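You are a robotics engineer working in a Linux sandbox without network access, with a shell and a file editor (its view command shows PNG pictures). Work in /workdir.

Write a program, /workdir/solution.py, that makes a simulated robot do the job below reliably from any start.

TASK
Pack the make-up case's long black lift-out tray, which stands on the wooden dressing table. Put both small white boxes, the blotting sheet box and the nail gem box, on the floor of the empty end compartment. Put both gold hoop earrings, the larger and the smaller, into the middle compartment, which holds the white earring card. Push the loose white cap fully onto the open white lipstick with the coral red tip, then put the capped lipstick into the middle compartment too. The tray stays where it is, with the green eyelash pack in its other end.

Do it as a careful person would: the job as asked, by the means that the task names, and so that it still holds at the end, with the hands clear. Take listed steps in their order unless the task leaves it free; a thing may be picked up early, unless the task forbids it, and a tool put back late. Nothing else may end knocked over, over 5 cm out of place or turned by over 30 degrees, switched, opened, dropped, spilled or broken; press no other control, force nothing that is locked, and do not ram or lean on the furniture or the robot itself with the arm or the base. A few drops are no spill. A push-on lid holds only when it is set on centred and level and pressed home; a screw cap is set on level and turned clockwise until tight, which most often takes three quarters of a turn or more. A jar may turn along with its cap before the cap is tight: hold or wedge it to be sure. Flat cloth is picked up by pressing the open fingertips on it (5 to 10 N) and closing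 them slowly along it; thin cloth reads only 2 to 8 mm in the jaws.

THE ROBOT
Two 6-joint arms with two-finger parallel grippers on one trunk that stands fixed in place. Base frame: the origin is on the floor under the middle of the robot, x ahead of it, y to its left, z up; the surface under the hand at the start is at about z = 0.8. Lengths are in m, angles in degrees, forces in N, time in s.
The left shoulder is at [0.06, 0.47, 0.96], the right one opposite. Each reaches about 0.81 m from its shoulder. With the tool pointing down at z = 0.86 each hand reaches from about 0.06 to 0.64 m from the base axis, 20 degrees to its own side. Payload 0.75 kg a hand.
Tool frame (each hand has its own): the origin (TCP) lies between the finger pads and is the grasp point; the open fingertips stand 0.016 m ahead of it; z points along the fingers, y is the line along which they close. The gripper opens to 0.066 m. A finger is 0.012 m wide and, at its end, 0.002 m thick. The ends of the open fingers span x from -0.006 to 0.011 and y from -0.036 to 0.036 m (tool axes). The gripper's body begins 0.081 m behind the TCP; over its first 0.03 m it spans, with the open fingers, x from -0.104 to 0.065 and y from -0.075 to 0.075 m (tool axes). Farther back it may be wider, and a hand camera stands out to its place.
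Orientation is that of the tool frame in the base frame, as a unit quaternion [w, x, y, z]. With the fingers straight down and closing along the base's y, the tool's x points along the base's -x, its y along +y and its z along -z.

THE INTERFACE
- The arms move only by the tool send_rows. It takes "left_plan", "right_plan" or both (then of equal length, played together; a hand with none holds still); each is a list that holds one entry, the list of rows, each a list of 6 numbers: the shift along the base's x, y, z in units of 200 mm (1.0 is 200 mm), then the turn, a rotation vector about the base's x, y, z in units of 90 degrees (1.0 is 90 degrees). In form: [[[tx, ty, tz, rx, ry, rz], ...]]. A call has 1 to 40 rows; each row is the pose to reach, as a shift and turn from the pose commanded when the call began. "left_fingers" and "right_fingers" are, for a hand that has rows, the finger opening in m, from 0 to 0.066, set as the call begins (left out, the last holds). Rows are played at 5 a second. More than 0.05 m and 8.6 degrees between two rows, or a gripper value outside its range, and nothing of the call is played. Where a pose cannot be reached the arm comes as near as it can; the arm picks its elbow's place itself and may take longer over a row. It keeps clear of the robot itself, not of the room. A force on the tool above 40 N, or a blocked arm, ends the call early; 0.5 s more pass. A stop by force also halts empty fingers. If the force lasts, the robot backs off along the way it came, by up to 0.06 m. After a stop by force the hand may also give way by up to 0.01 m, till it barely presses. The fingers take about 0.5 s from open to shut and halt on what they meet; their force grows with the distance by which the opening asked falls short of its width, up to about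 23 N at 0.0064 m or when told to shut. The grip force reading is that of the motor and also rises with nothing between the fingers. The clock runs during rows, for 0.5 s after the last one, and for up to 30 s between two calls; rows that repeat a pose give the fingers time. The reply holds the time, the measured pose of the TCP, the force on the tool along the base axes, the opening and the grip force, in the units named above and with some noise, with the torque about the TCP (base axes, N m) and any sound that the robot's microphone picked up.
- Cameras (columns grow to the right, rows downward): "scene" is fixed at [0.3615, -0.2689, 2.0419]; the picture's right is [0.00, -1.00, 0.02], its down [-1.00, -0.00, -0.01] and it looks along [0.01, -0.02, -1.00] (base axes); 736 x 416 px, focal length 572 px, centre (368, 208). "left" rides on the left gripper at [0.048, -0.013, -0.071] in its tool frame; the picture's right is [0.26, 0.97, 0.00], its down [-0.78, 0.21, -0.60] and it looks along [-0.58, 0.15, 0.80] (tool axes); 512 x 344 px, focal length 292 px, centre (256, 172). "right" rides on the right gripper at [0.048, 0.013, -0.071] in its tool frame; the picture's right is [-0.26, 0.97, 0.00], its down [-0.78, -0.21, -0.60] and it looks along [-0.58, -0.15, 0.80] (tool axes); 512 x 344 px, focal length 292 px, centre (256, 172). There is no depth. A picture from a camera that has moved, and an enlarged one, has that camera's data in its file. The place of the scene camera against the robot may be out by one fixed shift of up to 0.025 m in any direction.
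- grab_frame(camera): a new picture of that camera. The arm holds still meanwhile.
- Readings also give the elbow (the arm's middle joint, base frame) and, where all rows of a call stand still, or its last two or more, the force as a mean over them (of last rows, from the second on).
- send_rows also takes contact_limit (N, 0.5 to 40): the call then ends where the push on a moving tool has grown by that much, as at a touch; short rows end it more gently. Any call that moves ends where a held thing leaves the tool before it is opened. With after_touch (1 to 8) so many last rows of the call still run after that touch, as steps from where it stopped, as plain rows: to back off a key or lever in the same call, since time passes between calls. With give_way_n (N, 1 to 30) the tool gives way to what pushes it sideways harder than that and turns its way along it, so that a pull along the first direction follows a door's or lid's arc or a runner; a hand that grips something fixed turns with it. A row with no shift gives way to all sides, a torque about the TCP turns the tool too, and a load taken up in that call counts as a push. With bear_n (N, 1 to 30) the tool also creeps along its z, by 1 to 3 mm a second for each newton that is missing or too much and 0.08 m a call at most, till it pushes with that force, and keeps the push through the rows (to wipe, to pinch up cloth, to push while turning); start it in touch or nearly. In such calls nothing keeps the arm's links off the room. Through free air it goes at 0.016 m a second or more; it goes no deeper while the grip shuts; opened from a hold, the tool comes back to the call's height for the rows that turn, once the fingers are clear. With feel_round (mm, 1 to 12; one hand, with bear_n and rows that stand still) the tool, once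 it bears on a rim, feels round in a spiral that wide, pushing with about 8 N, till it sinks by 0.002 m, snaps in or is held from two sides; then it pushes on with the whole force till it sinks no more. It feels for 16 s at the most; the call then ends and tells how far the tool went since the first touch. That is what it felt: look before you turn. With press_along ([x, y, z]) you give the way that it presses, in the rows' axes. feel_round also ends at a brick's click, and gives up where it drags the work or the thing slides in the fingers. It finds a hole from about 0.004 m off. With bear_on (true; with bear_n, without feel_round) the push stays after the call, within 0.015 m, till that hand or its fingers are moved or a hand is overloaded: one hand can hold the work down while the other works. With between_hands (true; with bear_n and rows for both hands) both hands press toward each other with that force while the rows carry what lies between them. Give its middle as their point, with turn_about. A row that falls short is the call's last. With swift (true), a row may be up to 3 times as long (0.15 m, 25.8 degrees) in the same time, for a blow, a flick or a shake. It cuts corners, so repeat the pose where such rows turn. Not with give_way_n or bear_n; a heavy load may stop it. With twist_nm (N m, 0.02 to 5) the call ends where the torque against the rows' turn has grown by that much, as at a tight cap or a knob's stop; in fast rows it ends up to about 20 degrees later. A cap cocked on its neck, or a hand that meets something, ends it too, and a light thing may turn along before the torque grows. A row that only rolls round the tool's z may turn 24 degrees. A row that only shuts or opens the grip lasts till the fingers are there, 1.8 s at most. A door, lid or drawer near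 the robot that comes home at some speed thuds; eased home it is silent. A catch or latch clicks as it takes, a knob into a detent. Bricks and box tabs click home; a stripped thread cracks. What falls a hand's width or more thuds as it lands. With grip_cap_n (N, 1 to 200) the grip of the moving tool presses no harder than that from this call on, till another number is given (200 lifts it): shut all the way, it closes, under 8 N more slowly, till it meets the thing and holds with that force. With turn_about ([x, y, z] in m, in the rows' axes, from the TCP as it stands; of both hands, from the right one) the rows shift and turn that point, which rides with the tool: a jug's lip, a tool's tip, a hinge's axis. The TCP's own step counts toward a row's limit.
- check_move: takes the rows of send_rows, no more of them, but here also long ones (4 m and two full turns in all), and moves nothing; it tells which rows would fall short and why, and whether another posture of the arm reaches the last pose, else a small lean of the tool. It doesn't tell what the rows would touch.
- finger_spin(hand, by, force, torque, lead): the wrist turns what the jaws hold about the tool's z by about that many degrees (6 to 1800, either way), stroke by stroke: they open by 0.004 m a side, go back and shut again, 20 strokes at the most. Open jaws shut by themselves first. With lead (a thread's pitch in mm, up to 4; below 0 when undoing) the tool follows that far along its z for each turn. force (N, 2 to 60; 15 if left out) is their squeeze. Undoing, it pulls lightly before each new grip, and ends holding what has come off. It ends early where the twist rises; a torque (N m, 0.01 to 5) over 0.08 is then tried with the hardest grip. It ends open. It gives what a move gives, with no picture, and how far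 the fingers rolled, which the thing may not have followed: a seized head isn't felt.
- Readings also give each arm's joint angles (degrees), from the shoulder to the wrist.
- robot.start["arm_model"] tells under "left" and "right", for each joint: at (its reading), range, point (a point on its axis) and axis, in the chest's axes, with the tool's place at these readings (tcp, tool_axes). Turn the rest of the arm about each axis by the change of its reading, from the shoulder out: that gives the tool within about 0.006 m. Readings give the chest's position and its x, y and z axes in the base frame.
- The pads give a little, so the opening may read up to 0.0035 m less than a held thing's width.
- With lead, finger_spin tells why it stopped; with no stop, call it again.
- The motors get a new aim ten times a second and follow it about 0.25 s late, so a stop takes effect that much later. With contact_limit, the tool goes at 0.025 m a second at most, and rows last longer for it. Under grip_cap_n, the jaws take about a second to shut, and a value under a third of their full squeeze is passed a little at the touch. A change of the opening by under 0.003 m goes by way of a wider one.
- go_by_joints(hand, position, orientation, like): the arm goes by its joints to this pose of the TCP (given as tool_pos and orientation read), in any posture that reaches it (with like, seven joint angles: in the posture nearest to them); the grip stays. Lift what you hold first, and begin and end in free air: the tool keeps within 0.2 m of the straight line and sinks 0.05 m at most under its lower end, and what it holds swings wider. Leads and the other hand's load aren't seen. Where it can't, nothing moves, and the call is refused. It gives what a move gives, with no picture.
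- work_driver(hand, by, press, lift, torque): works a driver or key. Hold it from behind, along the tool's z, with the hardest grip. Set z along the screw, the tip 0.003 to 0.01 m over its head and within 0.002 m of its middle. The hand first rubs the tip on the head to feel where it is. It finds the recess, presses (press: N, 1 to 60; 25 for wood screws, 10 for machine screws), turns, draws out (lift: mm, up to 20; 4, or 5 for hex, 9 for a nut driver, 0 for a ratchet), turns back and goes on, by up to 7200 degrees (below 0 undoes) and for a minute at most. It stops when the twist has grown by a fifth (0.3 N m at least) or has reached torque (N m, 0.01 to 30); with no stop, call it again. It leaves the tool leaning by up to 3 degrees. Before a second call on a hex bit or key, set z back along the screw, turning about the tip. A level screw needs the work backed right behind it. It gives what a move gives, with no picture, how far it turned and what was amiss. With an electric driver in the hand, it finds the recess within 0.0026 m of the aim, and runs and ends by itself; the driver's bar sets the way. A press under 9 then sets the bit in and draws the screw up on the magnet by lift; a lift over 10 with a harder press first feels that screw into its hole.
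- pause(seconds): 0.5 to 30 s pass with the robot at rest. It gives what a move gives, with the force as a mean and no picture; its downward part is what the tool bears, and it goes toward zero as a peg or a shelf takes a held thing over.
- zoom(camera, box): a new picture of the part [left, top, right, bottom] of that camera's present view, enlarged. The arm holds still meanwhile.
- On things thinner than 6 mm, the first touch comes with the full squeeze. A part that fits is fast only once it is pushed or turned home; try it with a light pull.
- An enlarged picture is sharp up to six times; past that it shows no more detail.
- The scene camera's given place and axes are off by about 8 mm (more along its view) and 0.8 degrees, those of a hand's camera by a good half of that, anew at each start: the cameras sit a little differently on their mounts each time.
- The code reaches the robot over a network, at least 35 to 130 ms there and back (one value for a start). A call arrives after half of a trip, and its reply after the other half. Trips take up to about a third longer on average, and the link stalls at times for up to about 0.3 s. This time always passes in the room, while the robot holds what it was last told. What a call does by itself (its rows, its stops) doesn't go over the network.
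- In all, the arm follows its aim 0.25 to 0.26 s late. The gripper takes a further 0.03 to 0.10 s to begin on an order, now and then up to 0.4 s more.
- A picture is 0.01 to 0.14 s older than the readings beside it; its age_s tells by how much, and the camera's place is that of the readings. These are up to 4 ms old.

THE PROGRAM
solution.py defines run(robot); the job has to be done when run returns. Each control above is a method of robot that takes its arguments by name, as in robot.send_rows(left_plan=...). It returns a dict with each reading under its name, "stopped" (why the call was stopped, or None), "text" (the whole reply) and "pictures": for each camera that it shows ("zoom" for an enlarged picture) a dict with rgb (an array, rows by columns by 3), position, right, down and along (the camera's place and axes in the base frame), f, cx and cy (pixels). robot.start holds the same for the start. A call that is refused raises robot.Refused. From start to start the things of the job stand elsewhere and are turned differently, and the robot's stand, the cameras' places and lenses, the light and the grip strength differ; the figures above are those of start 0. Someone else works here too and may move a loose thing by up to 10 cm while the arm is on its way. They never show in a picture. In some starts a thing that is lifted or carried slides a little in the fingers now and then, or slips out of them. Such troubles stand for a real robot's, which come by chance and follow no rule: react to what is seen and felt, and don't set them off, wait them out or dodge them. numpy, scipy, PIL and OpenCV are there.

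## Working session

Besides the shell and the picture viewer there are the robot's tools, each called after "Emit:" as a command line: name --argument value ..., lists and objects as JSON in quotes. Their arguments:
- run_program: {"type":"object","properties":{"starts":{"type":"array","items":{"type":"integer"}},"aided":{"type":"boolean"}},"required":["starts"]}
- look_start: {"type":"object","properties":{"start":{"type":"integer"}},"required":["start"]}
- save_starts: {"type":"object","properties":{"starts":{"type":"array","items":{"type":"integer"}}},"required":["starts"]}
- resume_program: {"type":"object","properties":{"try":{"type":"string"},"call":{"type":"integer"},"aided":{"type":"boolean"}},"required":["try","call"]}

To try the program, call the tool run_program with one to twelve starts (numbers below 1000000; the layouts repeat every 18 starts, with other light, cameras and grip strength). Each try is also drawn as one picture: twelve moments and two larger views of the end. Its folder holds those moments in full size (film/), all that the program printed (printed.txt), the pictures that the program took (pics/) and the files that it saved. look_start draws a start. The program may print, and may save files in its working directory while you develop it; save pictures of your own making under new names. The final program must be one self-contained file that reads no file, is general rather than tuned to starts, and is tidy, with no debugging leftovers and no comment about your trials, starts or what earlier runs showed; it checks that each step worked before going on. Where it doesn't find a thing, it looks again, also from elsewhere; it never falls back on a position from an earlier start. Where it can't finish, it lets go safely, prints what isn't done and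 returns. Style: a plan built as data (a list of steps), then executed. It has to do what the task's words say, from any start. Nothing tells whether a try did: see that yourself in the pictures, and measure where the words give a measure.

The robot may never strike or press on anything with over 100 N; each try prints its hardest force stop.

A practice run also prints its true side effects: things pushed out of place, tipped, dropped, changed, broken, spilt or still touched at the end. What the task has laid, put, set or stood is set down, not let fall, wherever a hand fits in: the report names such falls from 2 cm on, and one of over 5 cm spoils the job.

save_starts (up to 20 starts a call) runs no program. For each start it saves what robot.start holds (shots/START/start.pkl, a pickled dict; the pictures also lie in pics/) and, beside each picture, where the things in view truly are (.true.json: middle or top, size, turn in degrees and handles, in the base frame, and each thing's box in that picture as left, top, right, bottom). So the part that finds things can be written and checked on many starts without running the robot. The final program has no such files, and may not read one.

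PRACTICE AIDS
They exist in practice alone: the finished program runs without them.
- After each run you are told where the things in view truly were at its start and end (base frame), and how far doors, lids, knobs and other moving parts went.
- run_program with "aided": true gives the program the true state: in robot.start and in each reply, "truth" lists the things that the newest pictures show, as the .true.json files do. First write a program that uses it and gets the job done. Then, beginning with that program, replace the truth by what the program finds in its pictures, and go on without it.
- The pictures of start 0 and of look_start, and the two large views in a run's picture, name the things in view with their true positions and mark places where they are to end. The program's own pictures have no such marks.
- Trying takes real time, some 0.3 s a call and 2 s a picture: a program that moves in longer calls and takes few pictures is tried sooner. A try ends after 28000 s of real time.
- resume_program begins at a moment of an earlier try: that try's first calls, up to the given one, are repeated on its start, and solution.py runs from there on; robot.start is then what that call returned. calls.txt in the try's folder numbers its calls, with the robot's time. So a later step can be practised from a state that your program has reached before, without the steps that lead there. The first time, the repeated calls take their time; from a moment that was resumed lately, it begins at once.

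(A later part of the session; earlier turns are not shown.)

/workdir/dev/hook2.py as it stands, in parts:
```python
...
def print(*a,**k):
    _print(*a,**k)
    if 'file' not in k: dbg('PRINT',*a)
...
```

Emit:
run_program --starts '[160,161,162,163,164,165,166,167,168,169,170,171]' --aided false

```text
start 160: the program ran to its end; ended at 524 s after 355 calls; force stops 0; side effects: none; picture: runs/049_start160/film.png
truly, at the start (base frame, m): blotting sheet box middle [0.347, 0.307, 0.811], turned -38.0 degrees; lift-out tray card compartment top [0.275, -0.186, 0.803], turned 91.0 degrees; nail gem box middle [0.36, 0.175, 0.811], turned -76.0 degrees; hoop earring middle [0.345, -0.318, 0.802], turned -78.0 degrees; lift-out tray jewellery compartment top [0.273, -0.067, 0.803], turned 91.0 degrees; hoop earring middle [0.452, 0.209, 0.802], turned 162.0 degrees; lipstick middle [0.401, -0.244, 0.833], turned 24.0 degrees; false eyelash pack middle [0.271, 0.052, 0.812], turned 93.0 degrees; lift-out tray middle [0.273, -0.067, 0.826], turned 91.0 degrees; make-up case plain lid middle [0.672, -0.229, 1.139], turned to -0.0 degrees (shut 0.0, open 92.0); earring card middle [0.245, -0.068, 0.803], turned 105.0 degrees; lipstick cap middle [0.27, -0.3, 0.823], turned -90.0 degrees; make-up case left latch middle [0.532, -0.134, 1.267], turned to -0.0 degrees (shut 0.0, open 120.0); bronzer compact lid middle [0.54, 0.2, 0.813], turned to -0.0 degrees (shut 0.0, open 120.0); bronzer compact middle [0.54, 0.2, 0.804], turned -90.0 degrees; make-up case handle lid middle [0.672, -0.032, 1.14], turned to -0.0 degrees (shut 0.0, open 92.0)
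truly, at the end (base frame, m): blotting sheet box middle [0.318, -0.184, 0.814], turned -89.0 degrees; lift-out tray card compartment top [0.274, -0.186, 0.803], turned 91.0 degrees; nail gem box middle [0.255, -0.187, 0.814], turned -89.0 degrees; hoop earring middle [0.249, -0.052, 0.805], turned 42.0 degrees; lift-out tray jewellery compartment top [0.272, -0.067, 0.803], turned 91.0 degrees; hoop earring middle [0.25, -0.079, 0.808], turned -135.0 degrees; lipstick middle [0.312, -0.044, 0.836], turned 12.0 degrees; earring card middle [0.244, -0.068, 0.803], turned 105.0 degrees; lift-out tray middle [0.272, -0.067, 0.826], turned 91.0 degrees; lipstick cap middle [0.312, -0.044, 0.853], turned -73.0 degrees; false eyelash pack middle [0.271, 0.052, 0.812], turned 93.0 degrees
truly, parts that move: make-up case plain lid turns from 0 (shut) to 92 (open) degrees: -0 at the start, -0 to -0 on the way, -0 at the end; make-up case left latch turns from 0 (shut) to 120 (open) degrees: -0 at the start, -0 to -0 on the way, -0 at the end; bronzer compact lid turns from 0 (shut) to 120 (open) degrees: -0 at the start, -0 to -0 on the way, -0 at the end; make-up case handle lid turns from 0 (shut) to 92 (open) degrees: -0 at the start, -0 to -0 on the way, -0 at the end; make-up case handle turns from 0 (shut) to 88 (open) degrees: 0 at the start, 0 to 0 on the way, 0 at the end; straightener arm turns from 0 (shut) to 7 (open) degrees: -0 at the start, -0 to -0 on the way, -0 at the end
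The tray is packed.

start 161: the program ran to its end; ended at 488 s after 319 calls; force stops 0; side effects: none; picture: runs/049_start161/film.png
truly, at the start (base frame, m): blotting sheet box middle [0.258, 0.141, 0.811], turned -180.0 degrees; lift-out tray card compartment top [0.358, -0.024, 0.803], turned -91.0 degrees; nail gem box middle [0.384, 0.14, 0.811], turned -16.0 degrees; hoop earring middle [0.492, -0.526, 0.802], turned -76.0 degrees; lift-out tray jewellery compartment top [0.356, -0.143, 0.803], turned -91.0 degrees; hoop earring middle [0.513, 0.022, 0.802], turned -126.0 degrees; lipstick cap middle [0.27, -0.35, 0.823], turned -90.0 degrees; lift-out tray middle [0.356, -0.143, 0.826], turned -91.0 degrees; false eyelash pack middle [0.354, -0.262, 0.812], turned -89.0 degrees; earring card middle [0.384, -0.143, 0.803], turned -77.0 degrees; make-up case left latch middle [0.532, -0.184, 1.267], turned to -0.0 degrees (shut 0.0, open 120.0); make-up case upper plain-side tray middle [0.672, -0.243, 1.045], slid to 0.0 (shut 0.0, open 0.115); make-up case plain lid middle [0.672, -0.279, 1.139], turned to -0.0 degrees (shut 0.0, open 92.0); bronzer compact lid middle [0.54, 0.15, 0.813], turned to -0.0 degrees (shut 0.0, open 120.0); bronzer compact middle [0.54, 0.15, 0.804], turned -90.0 degrees; make-up case handle lid middle [0.672, -0.082, 1.14], turned to -0.0 degrees (shut 0.0, open 92.0)
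truly, at the end (base frame, m): blotting sheet box middle [0.334, -0.023, 0.814], turned 89.0 degrees; lift-out tray card compartment top [0.355, -0.023, 0.803], turned -90.0 degrees; nail gem box middle [0.399, -0.024, 0.814], turned -90.0 degrees; hoop earring middle [0.376, -0.154, 0.808], turned -46.0 degrees; lift-out tray jewellery compartment top [0.354, -0.142, 0.803], turned -90.0 degrees; hoop earring middle [0.38, -0.131, 0.805], turned -12.0 degrees; lipstick middle [0.315, -0.166, 0.836], turned -62.0 degrees; lipstick cap middle [0.315, -0.166, 0.853], turned -90.0 degrees; lift-out tray middle [0.354, -0.142, 0.826], turned -90.0 degrees; false eyelash pack middle [0.353, -0.261, 0.812], turned -88.0 degrees; earring card middle [0.382, -0.143, 0.803], turned -76.0 degrees
truly, parts that move: make-up case left latch turns from 0 (shut) to 120 (open) degrees: -0 at the start, -0 to -0 on the way, -0 at the end; make-up case upper plain-side tray slides from 0 (shut) to 115 (open) mm: 0 at the start, 0 to 0 on the way, 0 at the end; make-up case plain lid turns from 0 (shut) to 92 (open) degrees: -0 at the start, -0 to -0 on the way, -0 at the end; bronzer compact lid turns from 0 (shut) to 120 (open) degrees: -0 at the start, -0 to -0 on the way, -0 at the end; make-up case handle lid turns from 0 (shut) to 92 (open) degrees: -0 at the start, -0 to -0 on the way, -0 at the end; make-up case handle turns from 0 (shut) to 88 (open) degrees: 0 at the start, 0 to 0 on the way, 0 at the end; make-up case lower handle-side tray slides from 0 (shut) to 115 (open) mm: 0 at the start, 0 to 0 on the way, 0 at the end
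While trying to put the first hoop into the middle compartment: stopped in row 12 (left hand): the held thing left the tool; the commanded pose is now the measured one.
The tray is packed.

start 162: the program ran to its end; ended at 417 s after 269 calls; force stops 0; side effects: none; picture: runs/049_start162/film.png
truly, at the start (base frame, m): blotting sheet box middle [0.338, -0.121, 0.811], turned -26.0 degrees; lift-out tray card compartment top [0.346, -0.497, 0.803], turned 96.0 degrees; nail gem box middle [0.465, -0.012, 0.811], turned -116.0 degrees; hoop earring middle [0.447, -0.719, 0.802], turned 176.0 degrees; lift-out tray jewellery compartment top [0.334, -0.379, 0.803], turned 96.0 degrees; hoop earring middle [0.614, -0.264, 0.802], turned 33.0 degrees; lipstick middle [0.395, -0.719, 0.833], turned -56.0 degrees; straightener switch middle [0.562, 0.345, 0.82], slid to 0.0 (shut 0.0, open 0.01); lift-out tray middle [0.334, -0.379, 0.826], turned 96.0 degrees; false eyelash pack middle [0.322, -0.261, 0.812], turned 98.0 degrees; earring card middle [0.306, -0.382, 0.803], turned 110.0 degrees; make-up case left latch middle [0.582, -0.484, 1.267], turned to -0.0 degrees (shut 0.0, open 120.0); hair straightener cord middle [0.629, 0.556, 0.809]; hair straightener middle [0.578, 0.261, 0.822], turned -90.0 degrees; straightener arm middle [0.585, 0.244, 0.848], turned to -0.0 degrees (shut 0.0, open 7.0); heat mat middle [0.585, 0.26, 0.802], turned -90.0 degrees
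truly, at the end (base frame, m): blotting sheet box middle [0.323, -0.498, 0.814], turned -84.0 degrees; lift-out tray card compartment top [0.344, -0.498, 0.803], turned 96.0 degrees; nail gem box middle [0.387, -0.494, 0.814], turned -84.0 degrees; hoop earring middle [0.309, -0.368, 0.808], turned -56.0 degrees; lift-out tray jewellery compartment top [0.332, -0.379, 0.803], turned 96.0 degrees; hoop earring middle [0.309, -0.391, 0.805], turned -54.0 degrees; lipstick middle [0.373, -0.397, 0.836], turned 10.0 degrees; false eyelash pack middle [0.321, -0.261, 0.812], turned 97.0 degrees; earring card middle [0.305, -0.382, 0.803], turned 109.0 degrees; lift-out tray middle [0.332, -0.379, 0.826], turned 96.0 degrees; lipstick cap middle [0.373, -0.397, 0.853], turned -24.0 degrees
truly, parts that move: straightener switch slides from 0 (shut) to 10 (open) mm: 0 at the start, 0 to 0 on the way, 0 at the end; make-up case left latch turns from 0 (shut) to 120 (open) degrees: -0 at the start, -0 to -0 on the way, -0 at the end; straightener arm turns from 0 (shut) to 7 (open) degrees: -0 at the start, -0 to -0 on the way, -0 at the end; eyeshadow palette lid turns from 0 (shut) to 120 (open) degrees: -0 at the start, -0 to -0 on the way, -0 at the end; make-up case handle lid turns from 0 (shut) to 92 (open) degrees: -0 at the start, -0 to -0 on the way, -0 at the end; bronzer compact lid turns from 0 (shut) to 120 (open) degrees: -0 at the start, -0 to -0 on the way, -0 at the end; make-up case plain lid turns from 0 (shut) to 92 (open) degrees: -0 at the start, -0 to -0 on the way, -0 at the end
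The tray is packed.

start 163: the program ran to its end; ended at 480 s after 306 calls; force stops 0; side effects: none; picture: runs/049_start163/film.png
truly, at the start (base frame, m): blotting sheet box middle [0.309, 0.293, 0.811], turned 160.0 degrees; lift-out tray card compartment top [0.354, 0.143, 0.803], turned -99.0 degrees; nail gem box middle [0.427, 0.452, 0.811], turned 64.0 degrees; hoop earring middle [0.499, -0.341, 0.802], turned -79.0 degrees; hoop earring middle [0.526, 0.204, 0.802], turned -97.0 degrees; lipstick middle [0.33, -0.276, 0.833], turned -17.0 degrees; false eyelash pack middle [0.316, -0.093, 0.812], turned -97.0 degrees; lipstick cap middle [0.27, -0.2, 0.823], turned -90.0 degrees; lift-out tray middle [0.335, 0.025, 0.826], turned -99.0 degrees; earring card middle [0.363, 0.021, 0.803], turned -85.0 degrees; make-up case left latch middle [0.532, -0.034, 1.267], turned to -0.0 degrees (shut 0.0, open 120.0); bronzer compact lid middle [0.54, 0.3, 0.813], turned to -0.0 degrees (shut 0.0, open 120.0); bronzer compact middle [0.54, 0.3, 0.804], turned -90.0 degrees; make-up case plain lid middle [0.672, -0.129, 1.139], turned to -0.0 degrees (shut 0.0, open 92.0); make-up case handle lid middle [0.672, 0.068, 1.14], turned to -0.0 degrees (shut 0.0, open 92.0); make-up case middle [0.672, -0.032, 0.965], turned 0.0 degrees
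truly, at the end (base frame, m): blotting sheet box middle [0.397, 0.135, 0.814], turned 81.0 degrees; lift-out tray card compartment top [0.354, 0.142, 0.803], turned -99.0 degrees; nail gem box middle [0.336, 0.146, 0.814], turned 81.0 degrees; hoop earring middle [0.358, 0.008, 0.805], turned -84.0 degrees; lift-out tray jewellery compartment top [0.335, 0.025, 0.803], turned -99.0 degrees; hoop earring middle [0.36, 0.031, 0.808], turned -68.0 degrees; lipstick middle [0.297, 0.007, 0.836], turned 50.0 degrees; lipstick cap middle [0.297, 0.007, 0.853], turned -38.0 degrees; false eyelash pack middle [0.317, -0.093, 0.812], turned -97.0 degrees; lift-out tray middle [0.335, 0.025, 0.826], turned -99.0 degrees; earring card middle [0.365, 0.018, 0.803], turned -86.0 degrees
truly, parts that move: make-up case left latch turns from 0 (shut) to 120 (open) degrees: -0 at the start, -0 to -0 on the way, -0 at the end; bronzer compact lid turns from 0 (shut) to 120 (open) degrees: -0 at the start, -0 to -0 on the way, -0 at the end; make-up case plain lid turns from 0 (shut) to 92 (open) degrees: -0 at the start, -0 to -0 on the way, -0 at the end; make-up case handle lid turns from 0 (shut) to 92 (open) degrees: -0 at the start, -0 to -0 on the way, -0 at the end; straightener arm turns from 0 (shut) to 7 (open) degrees: -0 at the start, -0 to -0 on the way, -0 at the end
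The tray is packed.

start 164: the program ran to its end; ended at 492 s after 324 calls; force stops 0; side effects: none; picture: runs/049_start164/film.png
truly, at the start (base frame, m): blotting sheet box middle [0.294, 0.343, 0.811], turned 87.0 degrees; lift-out tray card compartment top [0.34, 0.146, 0.803], turned -105.0 degrees; nail gem box middle [0.449, 0.287, 0.811], turned -118.0 degrees; hoop earring middle [0.536, -0.309, 0.802], turned 24.0 degrees; lift-out tray jewellery compartment top [0.31, 0.031, 0.803], turned -105.0 degrees; hoop earring middle [0.48, 0.169, 0.802], turned -111.0 degrees; lipstick middle [0.457, -0.236, 0.833], turned -107.0 degrees; false eyelash pack middle [0.28, -0.084, 0.812], turned -103.0 degrees; lift-out tray middle [0.31, 0.031, 0.826], turned -105.0 degrees; earring card middle [0.337, 0.024, 0.803], turned -91.0 degrees; make-up case left latch middle [0.532, -0.034, 1.267], turned to -0.0 degrees (shut 0.0, open 120.0); make-up case plain lid middle [0.672, -0.129, 1.139], turned to -0.0 degrees (shut 0.0, open 92.0); make-up case upper handle-side tray middle [0.672, 0.032, 1.045], slid to 0.0 (shut 0.0, open 0.115); make-up case handle lid middle [0.672, 0.068, 1.14], turned to -0.0 degrees (shut 0.0, open 92.0); make-up case middle [0.672, -0.032, 0.965], turned 0.0 degrees; bronzer compact lid middle [0.54, 0.3, 0.813], turned to -0.0 degrees (shut 0.0, open 120.0)
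truly, at the end (base frame, m): blotting sheet box middle [0.38, 0.132, 0.814], turned 76.0 degrees; lift-out tray card compartment top [0.339, 0.147, 0.803], turned -104.0 degrees; nail gem box middle [0.32, 0.155, 0.814], turned -105.0 degrees; hoop earring middle [0.338, 0.039, 0.805], turned 130.0 degrees; lift-out tray jewellery compartment top [0.31, 0.031, 0.803], turned -104.0 degrees; hoop earring middle [0.326, 0.016, 0.808], turned 179.0 degrees; lipstick middle [0.264, 0.022, 0.836], turned -78.0 degrees; lipstick cap middle [0.264, 0.022, 0.853], turned -121.0 degrees; false eyelash pack middle [0.28, -0.084, 0.812], turned -103.0 degrees; lift-out tray middle [0.31, 0.031, 0.826], turned -104.0 degrees; earring card middle [0.338, 0.024, 0.803], turned -90.0 degrees
truly, parts that move: make-up case left latch turns from 0 (shut) to 120 (open) degrees: -0 at the start, -0 to -0 on the way, -0 at the end; make-up case plain lid turns from 0 (shut) to 92 (open) degrees: -0 at the start, -0 to -0 on the way, -0 at the end; make-up case upper handle-side tray slides from 0 (shut) to 115 (open) mm: 0 at the start, 0 to 0 on the way, 0 at the end; make-up case handle lid turns from 0 (shut) to 92 (open) degrees: -0 at the start, -0 to -0 on the way, -0 at the end; bronzer compact lid turns from 0 (shut) to 120 (open) degrees: -0 at the start, -0 to -0 on the way, -0 at the end
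The tray is packed.

start 165: the program ran to its end; ended at 598 s after 374 calls; force stops 0; side effects: none; picture: runs/049_start165/film.png
truly, at the start (base frame, m): blotting sheet box middle [0.307, 0.357, 0.811], turned 18.0 degrees; lift-out tray card compartment top [0.331, -0.017, 0.803], turned 74.0 degrees; nail gem box middle [0.445, 0.397, 0.811], turned 150.0 degrees; hoop earring middle [0.633, -0.241, 0.802], turned 17.0 degrees; lift-out tray jewellery compartment top [0.363, 0.098, 0.803], turned 74.0 degrees; hoop earring middle [0.582, 0.266, 0.802], turned -95.0 degrees; lipstick middle [0.407, -0.278, 0.833], turned -69.0 degrees; lift-out tray middle [0.363, 0.098, 0.826], turned 74.0 degrees; earring card middle [0.336, 0.105, 0.803], turned 88.0 degrees; false eyelash pack middle [0.395, 0.213, 0.812], turned 76.0 degrees; lipstick cap middle [0.32, -0.15, 0.823], turned -90.0 degrees; make-up case left latch middle [0.582, 0.016, 1.267], turned to -0.0 degrees (shut 0.0, open 120.0); make-up case handle lid middle [0.722, 0.118, 1.14], turned to -0.0 degrees (shut 0.0, open 92.0); bronzer compact lid middle [0.59, 0.35, 0.813], turned to -0.0 degrees (shut 0.0, open 120.0); bronzer compact middle [0.59, 0.35, 0.804], turned -90.0 degrees; make-up case upper plain-side tray middle [0.722, -0.043, 1.045], slid to 0.0 (shut 0.0, open 0.115)
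truly, at the end (base frame, m): blotting sheet box middle [0.371, -0.025, 0.814], turned -106.0 degrees; lift-out tray card compartment top [0.328, -0.017, 0.803], turned 74.0 degrees; nail gem box middle [0.309, -0.009, 0.814], turned 75.0 degrees; hoop earring middle [0.342, 0.118, 0.808], turned -151.0 degrees; lift-out tray jewellery compartment top [0.361, 0.098, 0.803], turned 74.0 degrees; hoop earring middle [0.336, 0.096, 0.805], turned -110.0 degrees; lipstick middle [0.391, 0.065, 0.836], turned -54.0 degrees; earring card middle [0.334, 0.106, 0.803], turned 88.0 degrees; lift-out tray middle [0.361, 0.098, 0.826], turned 74.0 degrees; lipstick cap middle [0.391, 0.065, 0.853], turned -87.0 degrees; false eyelash pack middle [0.393, 0.212, 0.812], turned 76.0 degrees
truly, parts that move: make-up case left latch turns from 0 (shut) to 120 (open) degrees: -0 at the start, -0 to -0 on the way, -0 at the end; make-up case handle lid turns from 0 (shut) to 92 (open) degrees: -0 at the start, -0 to -0 on the way, -0 at the end; bronzer compact lid turns from 0 (shut) to 120 (open) degrees: -0 at the start, -0 to -0 on the way, -0 at the end; make-up case upper plain-side tray slides from 0 (shut) to 115 (open) mm: 0 at the start, 0 to 0 on the way, 0 at the end; make-up case plain lid turns from 0 (shut) to 92 (open) degrees: -0 at the start, -0 to -0 on the way, -0 at the end
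While trying to put the capped lipstick into the middle compartment: the hand can't bring the lipstick to its place.
The tray is packed.

start 166: the program ran to its end; ended at 513 s after 338 calls; force stops 0; side effects: none; picture: runs/049_start166/film.png
truly, at the start (base frame, m): blotting sheet box middle [0.255, 0.349, 0.811], turned 119.0 degrees; lift-out tray card compartment top [0.345, 0.058, 0.803], turned -82.0 degrees; nail gem box middle [0.341, 0.223, 0.811], turned 12.0 degrees; hoop earring middle [0.466, -0.424, 0.802], turned 179.0 degrees; lift-out tray jewellery compartment top [0.362, -0.06, 0.803], turned -82.0 degrees; hoop earring middle [0.579, 0.069, 0.802], turned -163.0 degrees; lipstick middle [0.231, -0.251, 0.833], turned 147.0 degrees; false eyelash pack middle [0.379, -0.178, 0.812], turned -80.0 degrees; eyeshadow palette lid middle [0.606, -0.192, 1.052], turned to -0.0 degrees (shut 0.0, open 120.0); lift-out tray middle [0.362, -0.06, 0.826], turned -82.0 degrees; earring card middle [0.39, -0.056, 0.803], turned -68.0 degrees; make-up case left latch middle [0.532, -0.134, 1.267], turned to -0.0 degrees (shut 0.0, open 120.0); make-up case upper plain-side tray middle [0.672, -0.193, 1.045], slid to 0.0 (shut 0.0, open 0.115); make-up case plain lid middle [0.672, -0.229, 1.139], turned to -0.0 degrees (shut 0.0, open 92.0); make-up case middle [0.672, -0.132, 0.965], turned 0.0 degrees; make-up case handle lid middle [0.672, -0.032, 1.14], turned to -0.0 degrees (shut 0.0, open 92.0)
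truly, at the end (base frame, m): blotting sheet box middle [0.384, 0.065, 0.814], turned 99.0 degrees; lift-out tray card compartment top [0.341, 0.058, 0.803], turned -81.0 degrees; nail gem box middle [0.32, 0.058, 0.814], turned -81.0 degrees; hoop earring middle [0.386, -0.068, 0.805], turned 175.0 degrees; lift-out tray jewellery compartment top [0.36, -0.059, 0.803], turned -81.0 degrees; hoop earring middle [0.38, -0.04, 0.808], turned -77.0 degrees; lipstick middle [0.324, -0.088, 0.836], turned 155.0 degrees; lipstick cap middle [0.324, -0.088, 0.853], turned -67.0 degrees; false eyelash pack middle [0.378, -0.177, 0.812], turned -79.0 degrees; lift-out tray middle [0.36, -0.059, 0.826], turned -81.0 degrees; earring card middle [0.388, -0.055, 0.803], turned -67.0 degrees
truly, parts that move: eyeshadow palette lid turns from 0 (shut) to 120 (open) degrees: -0 at the start, -0 to -0 on the way, -0 at the end; make-up case left latch turns from 0 (shut) to 120 (open) degrees: -0 at the start, -0 to -0 on the way, -0 at the end; make-up case upper plain-side tray slides from 0 (shut) to 115 (open) mm: 0 at the start, 0 to 0 on the way, 0 at the end; make-up case plain lid turns from 0 (shut) to 92 (open) degrees: -0 at the start, -0 to -0 on the way, -0 at the end; make-up case handle lid turns from 0 (shut) to 92 (open) degrees: -0 at the start, -0 to -0 on the way, -0 at the end; bronzer compact lid turns from 0 (shut) to 120 (open) degrees: -0 at the start, -0 to -0 on the way, -0 at the end; straightener arm turns from 0 (shut) to 7 (open) degrees: -0 at the start, -0 to -0 on the way, -0 at the end
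While trying to put the first hoop into the middle compartment: the first hoop isn't seen where it was.
The tray is packed.

start 167: the program ran to its end; ended at 497 s after 328 calls; force stops 0; side effects: none; picture: runs/049_start167/film.png
truly, at the start (base frame, m): blotting sheet box middle [0.306, 0.246, 0.811], turned 114.0 degrees; lift-out tray card compartment top [0.35, 0.019, 0.803], turned -90.0 degrees; nail gem box middle [0.388, 0.141, 0.811], turned 106.0 degrees; hoop earring middle [0.443, -0.516, 0.802], turned -104.0 degrees; lift-out tray jewellery compartment top [0.35, -0.1, 0.803], turned -90.0 degrees; hoop earring middle [0.477, 0.06, 0.802], turned 86.0 degrees; lipstick middle [0.298, -0.389, 0.833], turned 104.0 degrees; lift-out tray middle [0.35, -0.1, 0.826], turned -90.0 degrees; earring card middle [0.378, -0.1, 0.803], turned -76.0 degrees; make-up case plain lid middle [0.672, -0.279, 1.139], turned to -0.0 degrees (shut 0.0, open 92.0); make-up case left latch middle [0.532, -0.184, 1.267], turned to -0.0 degrees (shut 0.0, open 120.0); lipstick cap middle [0.27, -0.35, 0.823], turned -90.0 degrees; bronzer compact lid middle [0.54, 0.15, 0.813], turned to -0.0 degrees (shut 0.0, open 120.0); bronzer compact middle [0.54, 0.15, 0.804], turned -90.0 degrees; false eyelash pack middle [0.35, -0.219, 0.812], turned -88.0 degrees; make-up case handle lid middle [0.672, -0.082, 1.14], turned to -0.0 degrees (shut 0.0, open 92.0)
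truly, at the end (base frame, m): blotting sheet box middle [0.392, 0.019, 0.814], turned 90.0 degrees; lift-out tray card compartment top [0.348, 0.02, 0.803], turned -90.0 degrees; nail gem box middle [0.328, 0.019, 0.814], turned 91.0 degrees; hoop earring middle [0.372, -0.111, 0.808], turned -73.0 degrees; lift-out tray jewellery compartment top [0.349, -0.099, 0.803], turned -90.0 degrees; hoop earring middle [0.373, -0.089, 0.805], turned 134.0 degrees; lipstick middle [0.311, -0.124, 0.836], turned 148.0 degrees; lipstick cap middle [0.311, -0.124, 0.853], turned -61.0 degrees; false eyelash pack middle [0.35, -0.218, 0.812], turned -88.0 degrees; lift-out tray middle [0.349, -0.099, 0.826], turned -90.0 degrees; earring card middle [0.379, -0.099, 0.803], turned -76.0 degrees
truly, parts that move: make-up case plain lid turns from 0 (shut) to 92 (open) degrees: -0 at the start, -0 to -0 on the way, -0 at the end; make-up case left latch turns from 0 (shut) to 120 (open) degrees: -0 at the start, -0 to -0 on the way, -0 at the end; bronzer compact lid turns from 0 (shut) to 120 (open) degrees: -0 at the start, -0 to -0 on the way, -0 at the end; make-up case handle lid turns from 0 (shut) to 92 (open) degrees: -0 at the start, -0 to -0 on the way, -0 at the end; straightener arm turns from 0 (shut) to 7 (open) degrees: -0 at the start, -0 to -0 on the way, -0 at the end
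While trying to put the second box into the end compartment: the second box isn't seen where it was.
While trying to put the first box into the end compartment: no hand can take the first box to its place.
The tray is packed.

start 168: the program ran to its end; ended at 646 s after 430 calls; force stops 0; side effects: none; picture: runs/049_start168/film.png
truly, at the start (base frame, m): blotting sheet box middle [0.32, 0.193, 0.811], turned -85.0 degrees; lift-out tray card compartment top [0.297, -0.166, 0.803], turned 76.0 degrees; nail gem box middle [0.389, 0.304, 0.811], turned 1.0 degrees; hoop earring middle [0.572, -0.403, 0.802], turned -89.0 degrees; lift-out tray jewellery compartment top [0.326, -0.05, 0.803], turned 76.0 degrees; hoop earring middle [0.525, 0.088, 0.802], turned 171.0 degrees; lipstick middle [0.408, -0.293, 0.833], turned 37.0 degrees; false eyelash pack middle [0.355, 0.065, 0.812], turned 78.0 degrees; lift-out tray middle [0.326, -0.05, 0.826], turned 76.0 degrees; lipstick cap middle [0.27, -0.3, 0.823], turned -90.0 degrees; earring card middle [0.299, -0.043, 0.803], turned 90.0 degrees; bronzer compact lid middle [0.54, 0.2, 0.813], turned to -0.0 degrees (shut 0.0, open 120.0); bronzer compact middle [0.54, 0.2, 0.804], turned -90.0 degrees; make-up case handle lid middle [0.672, -0.032, 1.14], turned to -0.0 degrees (shut 0.0, open 92.0); make-up case plain lid middle [0.672, -0.229, 1.139], turned to -0.0 degrees (shut 0.0, open 92.0); brow gel cap middle [0.63, 0.191, 0.808], turned 90.0 degrees
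truly, at the end (base frame, m): blotting sheet box middle [0.34, -0.175, 0.814], turned -104.0 degrees; lift-out tray card compartment top [0.297, -0.166, 0.803], turned 76.0 degrees; nail gem box middle [0.278, -0.158, 0.814], turned -104.0 degrees; hoop earring middle [0.3, -0.052, 0.805], turned -85.0 degrees; lift-out tray jewellery compartment top [0.326, -0.05, 0.803], turned 76.0 degrees; hoop earring middle [0.305, -0.03, 0.808], turned -134.0 degrees; lipstick middle [0.357, -0.081, 0.836], turned 24.0 degrees; lipstick cap middle [0.357, -0.081, 0.853], turned -87.0 degrees; earring card middle [0.299, -0.043, 0.803], turned 90.0 degrees; lift-out tray middle [0.326, -0.05, 0.826], turned 76.0 degrees; false eyelash pack middle [0.355, 0.065, 0.812], turned 78.0 degrees
truly, parts that move: bronzer compact lid turns from 0 (shut) to 120 (open) degrees: -0 at the start, -0 to -0 on the way, -0 at the end; make-up case handle lid turns from 0 (shut) to 92 (open) degrees: -0 at the start, -0 to -0 on the way, -0 at the end; make-up case plain lid turns from 0 (shut) to 92 (open) degrees: -0 at the start, -0 to -0 on the way, -0 at the end
While trying to push the cap onto the lipstick: the cap doesn't snap on.
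The tray is packed.

start 169: the program ran to its end; ended at 498 s after 322 calls; force stops 0; side effects: none; picture: runs/049_start169/film.png
truly, at the start (base frame, m): blotting sheet box middle [0.376, 0.755, 0.811], turned -16.0 degrees; lift-out tray card compartment top [0.333, 0.393, 0.803], turned 91.0 degrees; nail gem box middle [0.451, 0.847, 0.811], turned 170.0 degrees; hoop earring middle [0.609, 0.208, 0.802], turned -53.0 degrees; lift-out tray jewellery compartment top [0.331, 0.512, 0.803], turned 91.0 degrees; hoop earring middle [0.559, 0.633, 0.802], turned -94.0 degrees; lipstick middle [0.392, 0.213, 0.833], turned -6.0 degrees; lift-out tray middle [0.331, 0.512, 0.826], turned 91.0 degrees; make-up case left latch middle [0.582, 0.416, 1.267], turned to -0.0 degrees (shut 0.0, open 120.0); lipstick cap middle [0.32, 0.25, 0.823], turned -90.0 degrees; earring card middle [0.303, 0.512, 0.803], turned 105.0 degrees; false eyelash pack middle [0.33, 0.631, 0.812], turned 93.0 degrees; make-up case handle lid middle [0.722, 0.518, 1.14], turned to -0.0 degrees (shut 0.0, open 92.0); make-up case upper plain-side tray middle [0.722, 0.357, 1.045], slid to 0.0 (shut 0.0, open 0.115); make-up case plain lid middle [0.722, 0.321, 1.139], turned to -0.0 degrees (shut 0.0, open 92.0)
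truly, at the end (base frame, m): blotting sheet box middle [0.311, 0.395, 0.814], turned -89.0 degrees; lift-out tray card compartment top [0.331, 0.393, 0.803], turned 91.0 degrees; nail gem box middle [0.375, 0.396, 0.814], turned 91.0 degrees; hoop earring middle [0.307, 0.501, 0.808], turned -74.0 degrees; lift-out tray jewellery compartment top [0.33, 0.512, 0.803], turned 91.0 degrees; hoop earring middle [0.306, 0.524, 0.805], turned -146.0 degrees; lipstick middle [0.369, 0.489, 0.836], turned 69.0 degrees; lipstick cap middle [0.369, 0.489, 0.853], turned -15.0 degrees
truly, parts that move: make-up case left latch turns from 0 (shut) to 120 (open) degrees: -0 at the start, -0 to -0 on the way, -0 at the end; make-up case handle lid turns from 0 (shut) to 92 (open) degrees: -0 at the start, -0 to -0 on the way, -0 at the end; make-up case upper plain-side tray slides from 0 (shut) to 115 (open) mm: 0 at the start, 0 to 0 on the way, 0 at the end; make-up case plain lid turns from 0 (shut) to 92 (open) degrees: -0 at the start, -0 to -0 on the way, -0 at the end; bronzer compact lid turns from 0 (shut) to 120 (open) degrees: -0 at the start, -0 to -0 on the way, -0 at the end
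While trying to put the first hoop into the middle compartment: stopped in row 5 (left hand): the held thing left the tool; the commanded pose is now the measured one.
While trying to put the second hoop into the middle compartment: the second hoop isn't seen where it was.
The tray is packed.

start 170: the program ran to its end; ended at 452 s after 298 calls; force stops 0; side effects: none; picture: runs/049_start170/film.png
truly, at the start (base frame, m): blotting sheet box middle [0.335, 0.186, 0.811], turned 16.0 degrees; lift-out tray card compartment top [0.4, 0.019, 0.803], turned -90.0 degrees; nail gem box middle [0.486, 0.197, 0.811], turned -88.0 degrees; hoop earring middle [0.4, -0.454, 0.802], turned -104.0 degrees; lift-out tray jewellery compartment top [0.4, -0.1, 0.803], turned -90.0 degrees; hoop earring middle [0.579, 0.058, 0.802], turned -17.0 degrees; lipstick middle [0.467, -0.469, 0.833], turned -149.0 degrees; lipstick cap middle [0.32, -0.35, 0.823], turned -90.0 degrees; false eyelash pack middle [0.4, -0.219, 0.812], turned -88.0 degrees; lift-out tray middle [0.4, -0.1, 0.826], turned -90.0 degrees; earring card middle [0.428, -0.1, 0.803], turned -76.0 degrees; make-up case left latch middle [0.582, -0.184, 1.267], turned to -0.0 degrees (shut 0.0, open 120.0); make-up case plain lid middle [0.722, -0.279, 1.139], turned to -0.0 degrees (shut 0.0, open 92.0); make-up case upper handle-side tray middle [0.722, -0.118, 1.045], slid to 0.0 (shut 0.0, open 0.115); bronzer compact lid middle [0.59, 0.15, 0.813], turned to -0.0 degrees (shut 0.0, open 120.0); bronzer compact middle [0.59, 0.15, 0.804], turned -90.0 degrees
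truly, at the end (base frame, m): blotting sheet box middle [0.442, 0.018, 0.814], turned 91.0 degrees; lift-out tray card compartment top [0.399, 0.02, 0.803], turned -89.0 degrees; nail gem box middle [0.379, 0.02, 0.814], turned -90.0 degrees; hoop earring middle [0.428, -0.087, 0.805], turned -74.0 degrees; lift-out tray jewellery compartment top [0.4, -0.099, 0.803], turned -89.0 degrees; hoop earring middle [0.424, -0.111, 0.808], turned -44.0 degrees; lipstick middle [0.372, -0.125, 0.836], turned -108.0 degrees; lipstick cap middle [0.372, -0.125, 0.853], turned -80.0 degrees; false eyelash pack middle [0.401, -0.218, 0.812], turned -87.0 degrees; lift-out tray middle [0.4, -0.099, 0.826], turned -89.0 degrees; earring card middle [0.429, -0.099, 0.803], turned -75.0 degrees
truly, parts that move: make-up case left latch turns from 0 (shut) to 120 (open) degrees: -0 at the start, -0 to -0 on the way, -0 at the end; make-up case plain lid turns from 0 (shut) to 92 (open) degrees: -0 at the start, -0 to -0 on the way, -0 at the end; make-up case upper handle-side tray slides from 0 (shut) to 115 (open) mm: 0 at the start, 0 to 0 on the way, 0 at the end; bronzer compact lid turns from 0 (shut) to 120 (open) degrees: -0 at the start, -0 to -0 on the way, -0 at the end; make-up case handle lid turns from 0 (shut) to 92 (open) degrees: -0 at the start, -0 to -0 on the way, -0 at the end
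The tray is packed.

start 171: the program ran to its end; ended at 567 s after 387 calls; force stops 1, the hardest at 40 N; side effects: none; picture: runs/049_start171/film.png
truly, at the start (base frame, m): blotting sheet box middle [0.321, 0.243, 0.811], turned 178.0 degrees; lift-out tray card compartment top [0.317, -0.161, 0.803], turned 89.0 degrees; nail gem box middle [0.342, 0.356, 0.811], turned 153.0 degrees; hoop earring middle [0.439, -0.336, 0.802], turned 64.0 degrees; lift-out tray jewellery compartment top [0.318, -0.042, 0.803], turned 89.0 degrees; hoop earring middle [0.435, 0.195, 0.802], turned -106.0 degrees; lipstick middle [0.348, -0.366, 0.833], turned 14.0 degrees; false eyelash pack middle [0.319, 0.077, 0.812], turned 91.0 degrees; lift-out tray middle [0.318, -0.042, 0.826], turned 89.0 degrees; earring card middle [0.29, -0.042, 0.803], turned 103.0 degrees; lipstick cap middle [0.27, -0.25, 0.823], turned -90.0 degrees; make-up case plain lid middle [0.672, -0.179, 1.139], turned to -0.0 degrees (shut 0.0, open 92.0); make-up case left latch middle [0.532, -0.084, 1.267], turned to -0.0 degrees (shut 0.0, open 120.0); bronzer compact lid middle [0.54, 0.25, 0.813], turned to -0.0 degrees (shut 0.0, open 120.0); bronzer compact middle [0.54, 0.25, 0.804], turned -90.0 degrees; make-up case handle lid middle [0.672, 0.018, 1.14], turned to -0.0 degrees (shut 0.0, open 92.0)
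truly, at the end (base frame, m): blotting sheet box middle [0.359, -0.162, 0.814], turned 89.0 degrees; lift-out tray card compartment top [0.316, -0.161, 0.803], turned 89.0 degrees; nail gem box middle [0.296, -0.158, 0.814], turned 89.0 degrees; hoop earring middle [0.295, -0.026, 0.808], turned -34.0 degrees; lift-out tray jewellery compartment top [0.317, -0.042, 0.803], turned 89.0 degrees; hoop earring middle [0.289, -0.051, 0.805], turned -164.0 degrees; lipstick middle [0.353, -0.065, 0.836], turned 43.0 degrees; earring card middle [0.289, -0.041, 0.803], turned 103.0 degrees; lipstick cap middle [0.353, -0.065, 0.853], turned -102.0 degrees; false eyelash pack middle [0.319, 0.077, 0.812], turned 91.0 degrees; lift-out tray middle [0.317, -0.042, 0.826], turned 89.0 degrees
truly, parts that move: make-up case plain lid turns from 0 (shut) to 92 (open) degrees: -0 at the start, -0 to -0 on the way, -0 at the end; make-up case left latch turns from 0 (shut) to 120 (open) degrees: -0 at the start, -0 to -0 on the way, -0 at the end; bronzer compact lid turns from 0 (shut) to 120 (open) degrees: -0 at the start, -0 to -0 on the way, -0 at the end; make-up case handle lid turns from 0 (shut) to 92 (open) degrees: -0 at the start, -0 to -0 on the way, -0 at the end; make-up case handle turns from 0 (shut) to 88 (open) degrees: 0 at the start, 0 to 0 on the way, 0 at the end
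While trying to put the second hoop into the middle compartment: the fingers missed the second hoop.
The tray is packed.
```

```bash
cd /workdir; python - <<'EOF'
import numpy as np, cv2, os
R={160:((.272,-.067,91),[(.318,-.184),(.255,-.187)],[(.249,-.052),(.25,-.079)],(.312,-.044),(.273,-.067)),
161:((.354,-.142,-90),[(.334,-.023),(.399,-.024)],[(.376,-.154),(.38,-.131)],(.315,-.166),(.356,-.143)),
162:((.332,-.379,96),[(.323,-.498),(.387,-.494)],[(.309,-.368),(.309,-.391)],(.373,-.397),(.334,-.379)),
163:((.335,.025,-99),[(.397,.135),(.336,.146)],[(.358,.008),(.36,.031)],(.297,.007),(.335,.025)),
164:((.31,.031,-104),[(.38,.132),(.32,.155)],[(.338,.039),(.326,.016)],(.264,.022),(.31,.031)),
165:((.361,.098,74),[(.371,-.025),(.309,-.009)],[(.342,.118),(.336,.096)],(.391,.065),(.363,.098)),
166:((.36,-.059,-81),[(.384,.065),(.32,.058)],[(.386,-.068),(.38,-.04)],(.324,-.088),(.362,-.06)),
167:((.349,-.099,-90),[(.392,.019),(.328,.019)],[(.372,-.111),(.373,-.089)],(.311,-.124),(.35,-.1)),
168:((.326,-.05,76),[(.34,-.175),(.278,-.158)],[(.3,-.052),(.305,-.03)],(.357,-.081),(.326,-.05)),
169:((.33,.512,91),[(.311,.395),(.375,.396)],[(.307,.501),(.306,.524)],(.369,.489),(.331,.512)),
170:((.4,-.099,-89),[(.442,.018),(.379,.02)],[(.428,-.087),(.424,-.111)],(.372,-.125),(.4,-.1)),
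171:((.317,-.042,89),[(.359,-.162),(.296,-.158)],[(.295,-.026),(.289,-.051)],(.353,-.065),(.318,-.042))}
ims=[]
for s,(t,B,H,L,t0) in R.items():
    a=np.radians(t[2]); M=np.array([[np.cos(a),np.sin(a)],[-np.sin(a),np.cos(a)]]); f=lambda p:(M@(np.array(p[:2])-t[:2])*1e3).round().astype(int).tolist()
    print(s,'boxes',[f(b) for b in B],'hoops',[f(h) for h in H],'lipstick',f(L),'tray moved %.0f mm'%(1e3*np.hypot(t[0]-t0[0],t[1]-t0[1])))
    d=f'runs/049_start{s}/film/'; c=cv2.imread(d+sorted(os.listdir(d))[-1])[50:350,110:530].copy(); cv2.putText(c,str(s),(8,30),0,1,(0,0,255),2); ims.append(c)
cv2.imwrite('/tmp/m1.png',np.vstack([np.hstack(ims[i:i+4]) for i in range(0,12,4)]))
for s in (167,168,171):
    L=[l.split() for l in open(f'runs/049_start{s}/calls.txt')]; o=''; t0=0
    for l in L:
        if not l or not l[0].isdigit(): continue
        t=float(l[1]); n=int(l[0])
        if {167:85<n<175,168:305<n<410,171:255<n<310}[s]: o+=('%s:'%n if n%10==0 else '')+({'grab_frame':'G ','zoom':'Z '}.get(l[3]) or '%.1f '%(t-t0))
        t0=t
    print(s,o)
EOF
ls runs/049_start168/pics | grep png | tail -40 | tr '\n' ' '; ls runs/049_start167/pics | grep png | sed -n 36,66p | tr '\n' ' '
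```

```text
160 boxes [[-118, -44], [-120, 19]] hoops [[15, 23], [-12, 22]] lipstick [22, -40] tray moved 1 mm
161 boxes [[-119, -20], [-118, 45]] hoops [[12, 22], [-11, 26]] lipstick [24, -39] tray moved 2 mm
162 boxes [[-117, 21], [-120, -43]] hoops [[13, 22], [-10, 24]] lipstick [-22, -39] tray moved 2 mm
163 boxes [[-118, 44], [-120, -18]] hoops [[13, 25], [-10, 24]] lipstick [24, -35] tray moved 0 mm
164 boxes [[-115, 43], [-123, -20]] hoops [[-15, 25], [11, 19]] lipstick [20, -42] tray moved 0 mm
165 boxes [[-115, -44], [-117, 20]] hoops [[14, 24], [-9, 23]] lipstick [-23, -38] tray moved 2 mm
166 boxes [[-119, 43], [-122, -21]] hoops [[13, 24], [-16, 23]] lipstick [23, -40] tray moved 2 mm
167 boxes [[-118, 43], [-118, -21]] hoops [[12, 23], [-10, 24]] lipstick [25, -38] tray moved 1 mm
168 boxes [[-118, -44], [-116, 20]] hoops [[-8, 25], [14, 25]] lipstick [-23, -38] tray moved 0 mm
169 boxes [[-117, 21], [-117, -43]] hoops [[-11, 23], [12, 24]] lipstick [-24, -39] tray moved 1 mm
170 boxes [[-116, 44], [-119, -19]] hoops [[-12, 28], [12, 24]] lipstick [26, -28] tray moved 1 mm
171 boxes [[-119, -44], [-116, 19]] hoops [[16, 22], [-9, 28]] lipstick [-22, -36] tray moved 1 mm
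167 1.4 1.2 1.2 1.2 90:1.2 1.3 1.2 1.9 2.2 1.0 1.6 G 1.8 G 100:2.6 G 2.0 1.2 1.4 G 1.4 1.2 1.3 1.1 110:1.3 2.7 1.7 1.9 1.2 1.5 G 2.4 G 2.5 120:G 0.9 1.6 G 1.7 2.5 2.5 G 3.1 2.3 130:G 2.0 G 3.2 2.5 G 2.9 2.2 G 2.7 140:2.7 G 3.2 2.3 G 0.9 1.6 G 1.4 1.2 150:1.2 1.2 1.6 2.0 1.7 1.5 1.1 1.7 1.2 1.2 160:1.2 1.3 1.4 2.0 1.0 1.4 G 2.7 G 4.0 170:G 1.3 1.7 G 1.4 
168 1.3 1.2 1.0 2.1 310:2.3 Z G 2.5 1.2 1.2 G 2.7 1.5 1.2 320:1.0 1.5 1.3 Z 1.4 Z G 3.2 1.2 1.2 330:G 2.0 1.5 1.2 1.2 1.2 1.3 3.4 3.5 3.4 340:2.1 2.3 1.4 1.2 1.3 1.2 1.3 1.2 1.2 1.0 350:1.1 2.0 1.1 2.7 G 2.2 G 1.9 G 2.4 360:G 1.9 G 2.4 G 3.7 G 2.2 G 2.6 370:G 1.2 1.6 Z 1.4 1.2 1.2 1.3 1.0 2.0 380:1.5 Z G 2.9 1.3 1.2 G 2.4 1.2 1.3 390:1.2 1.2 1.3 1.2 3.5 1.8 1.4 Z 1.4 Z 400:2.6 1.4 1.2 1.2 1.3 1.2 1.5 1.2 1.3 1.2 
171 G 2.1 G 2.3 260:G 3.7 G 2.7 G 1.6 1.7 G 1.4 1.2 270:1.2 1.0 1.1 2.0 2.2 1.7 1.6 1.2 1.0 1.8 280:1.3 G 6.6 1.6 G 1.3 1.2 G 1.4 1.2 290:1.2 1.2 1.1 1.8 4.1 1.4 1.2 1.2 1.2 1.2 300:1.2 1.2 1.1 2.0 1.2 1.5 G 3.4 G 2.5 
284_left.png 287_left.png 302_left.png 306_right.png 309_right.png 334_right.png 336_right.png 338_right.png 341_right.png 344_zoom.png 352_zoom.png 353_right.png 357_right.png 365_zoom.png 367_zoom.png 368_right.png 372_right.png 397_right.png 399_right.png 401_right.png 403_right.png 406_right.png 408_right.png 410_right.png 412_right.png 414_right.png 417_zoom.png 425_zoom.png 426_right.png 431_right.png 442_zoom.png 444_zoom.png 461_right.png 463_right.png 465_right.png 467_right.png 469_right.png 471_right.png 473_right.png 475_right.png 091_left.png 094_left.png 097_left.png 119_left.png 121_left.png 123_left.png 127_left.png 140_left.png 142_left.png 144_left.png 147_left.png 152_right.png 155_left.png 158_left.png 161_right.png 164_left.png 168_right.png 171_left.png 174_left.png 195_left.png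 197_left.png 200_left.png 203_left.png 218_left.png 221_right.png 225_right.png 245_right.png 247_right.png 250_right.png 253_right.png 269_right.png 
```

View /tmp/m1.png

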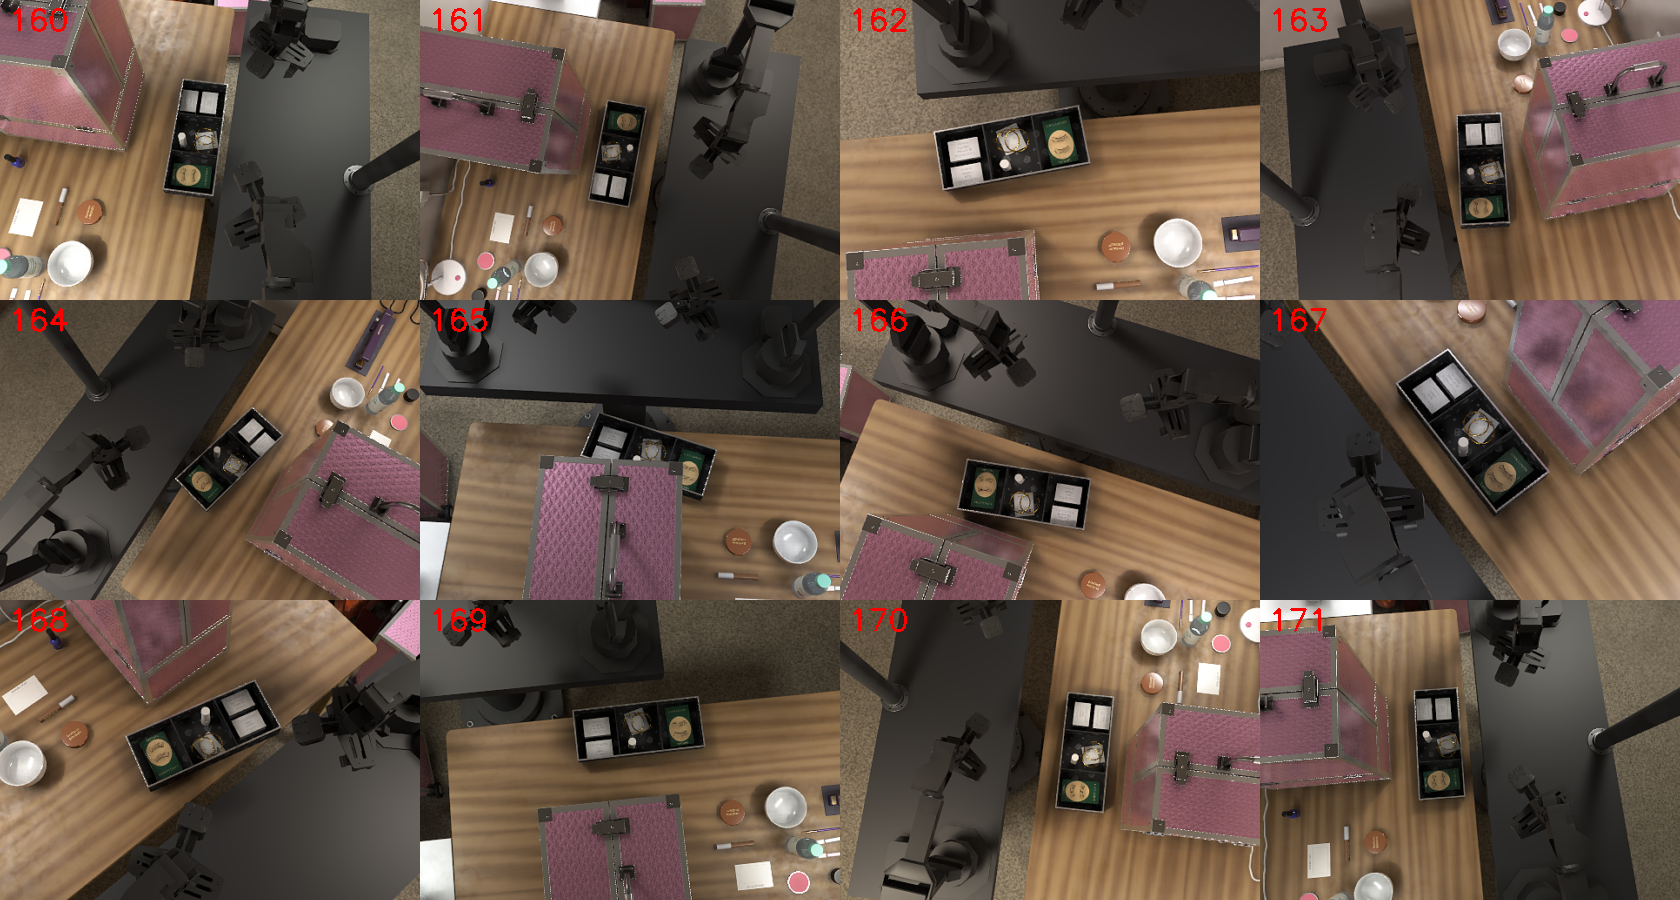

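```bash
cd /workdir; python - <<'EOF'
import cv2,numpy as np
N=[(167,n) for n in ('147_left','152_right','155_left','158_left')]+[(168,n) for n in ('352_zoom','365_zoom','367_zoom','372_right','397_right','425_zoom','431_right','442_zoom')]
ims=[]
for s,n in N:
    c=cv2.resize(cv2.imread(f'runs/049_start{s}/pics/{n}.png'),(420,282),interpolation=cv2.INTER_AREA); cv2.putText(c,f'{s} {n}',(8,24),0,.7,(0,0,255),2); ims.append(c)
cv2.imwrite('/tmp/m1.png',np.vstack([np.hstack(ims[i:i+4]) for i in range(0,12,4)]))
EOF
```

```text
(no output)
```

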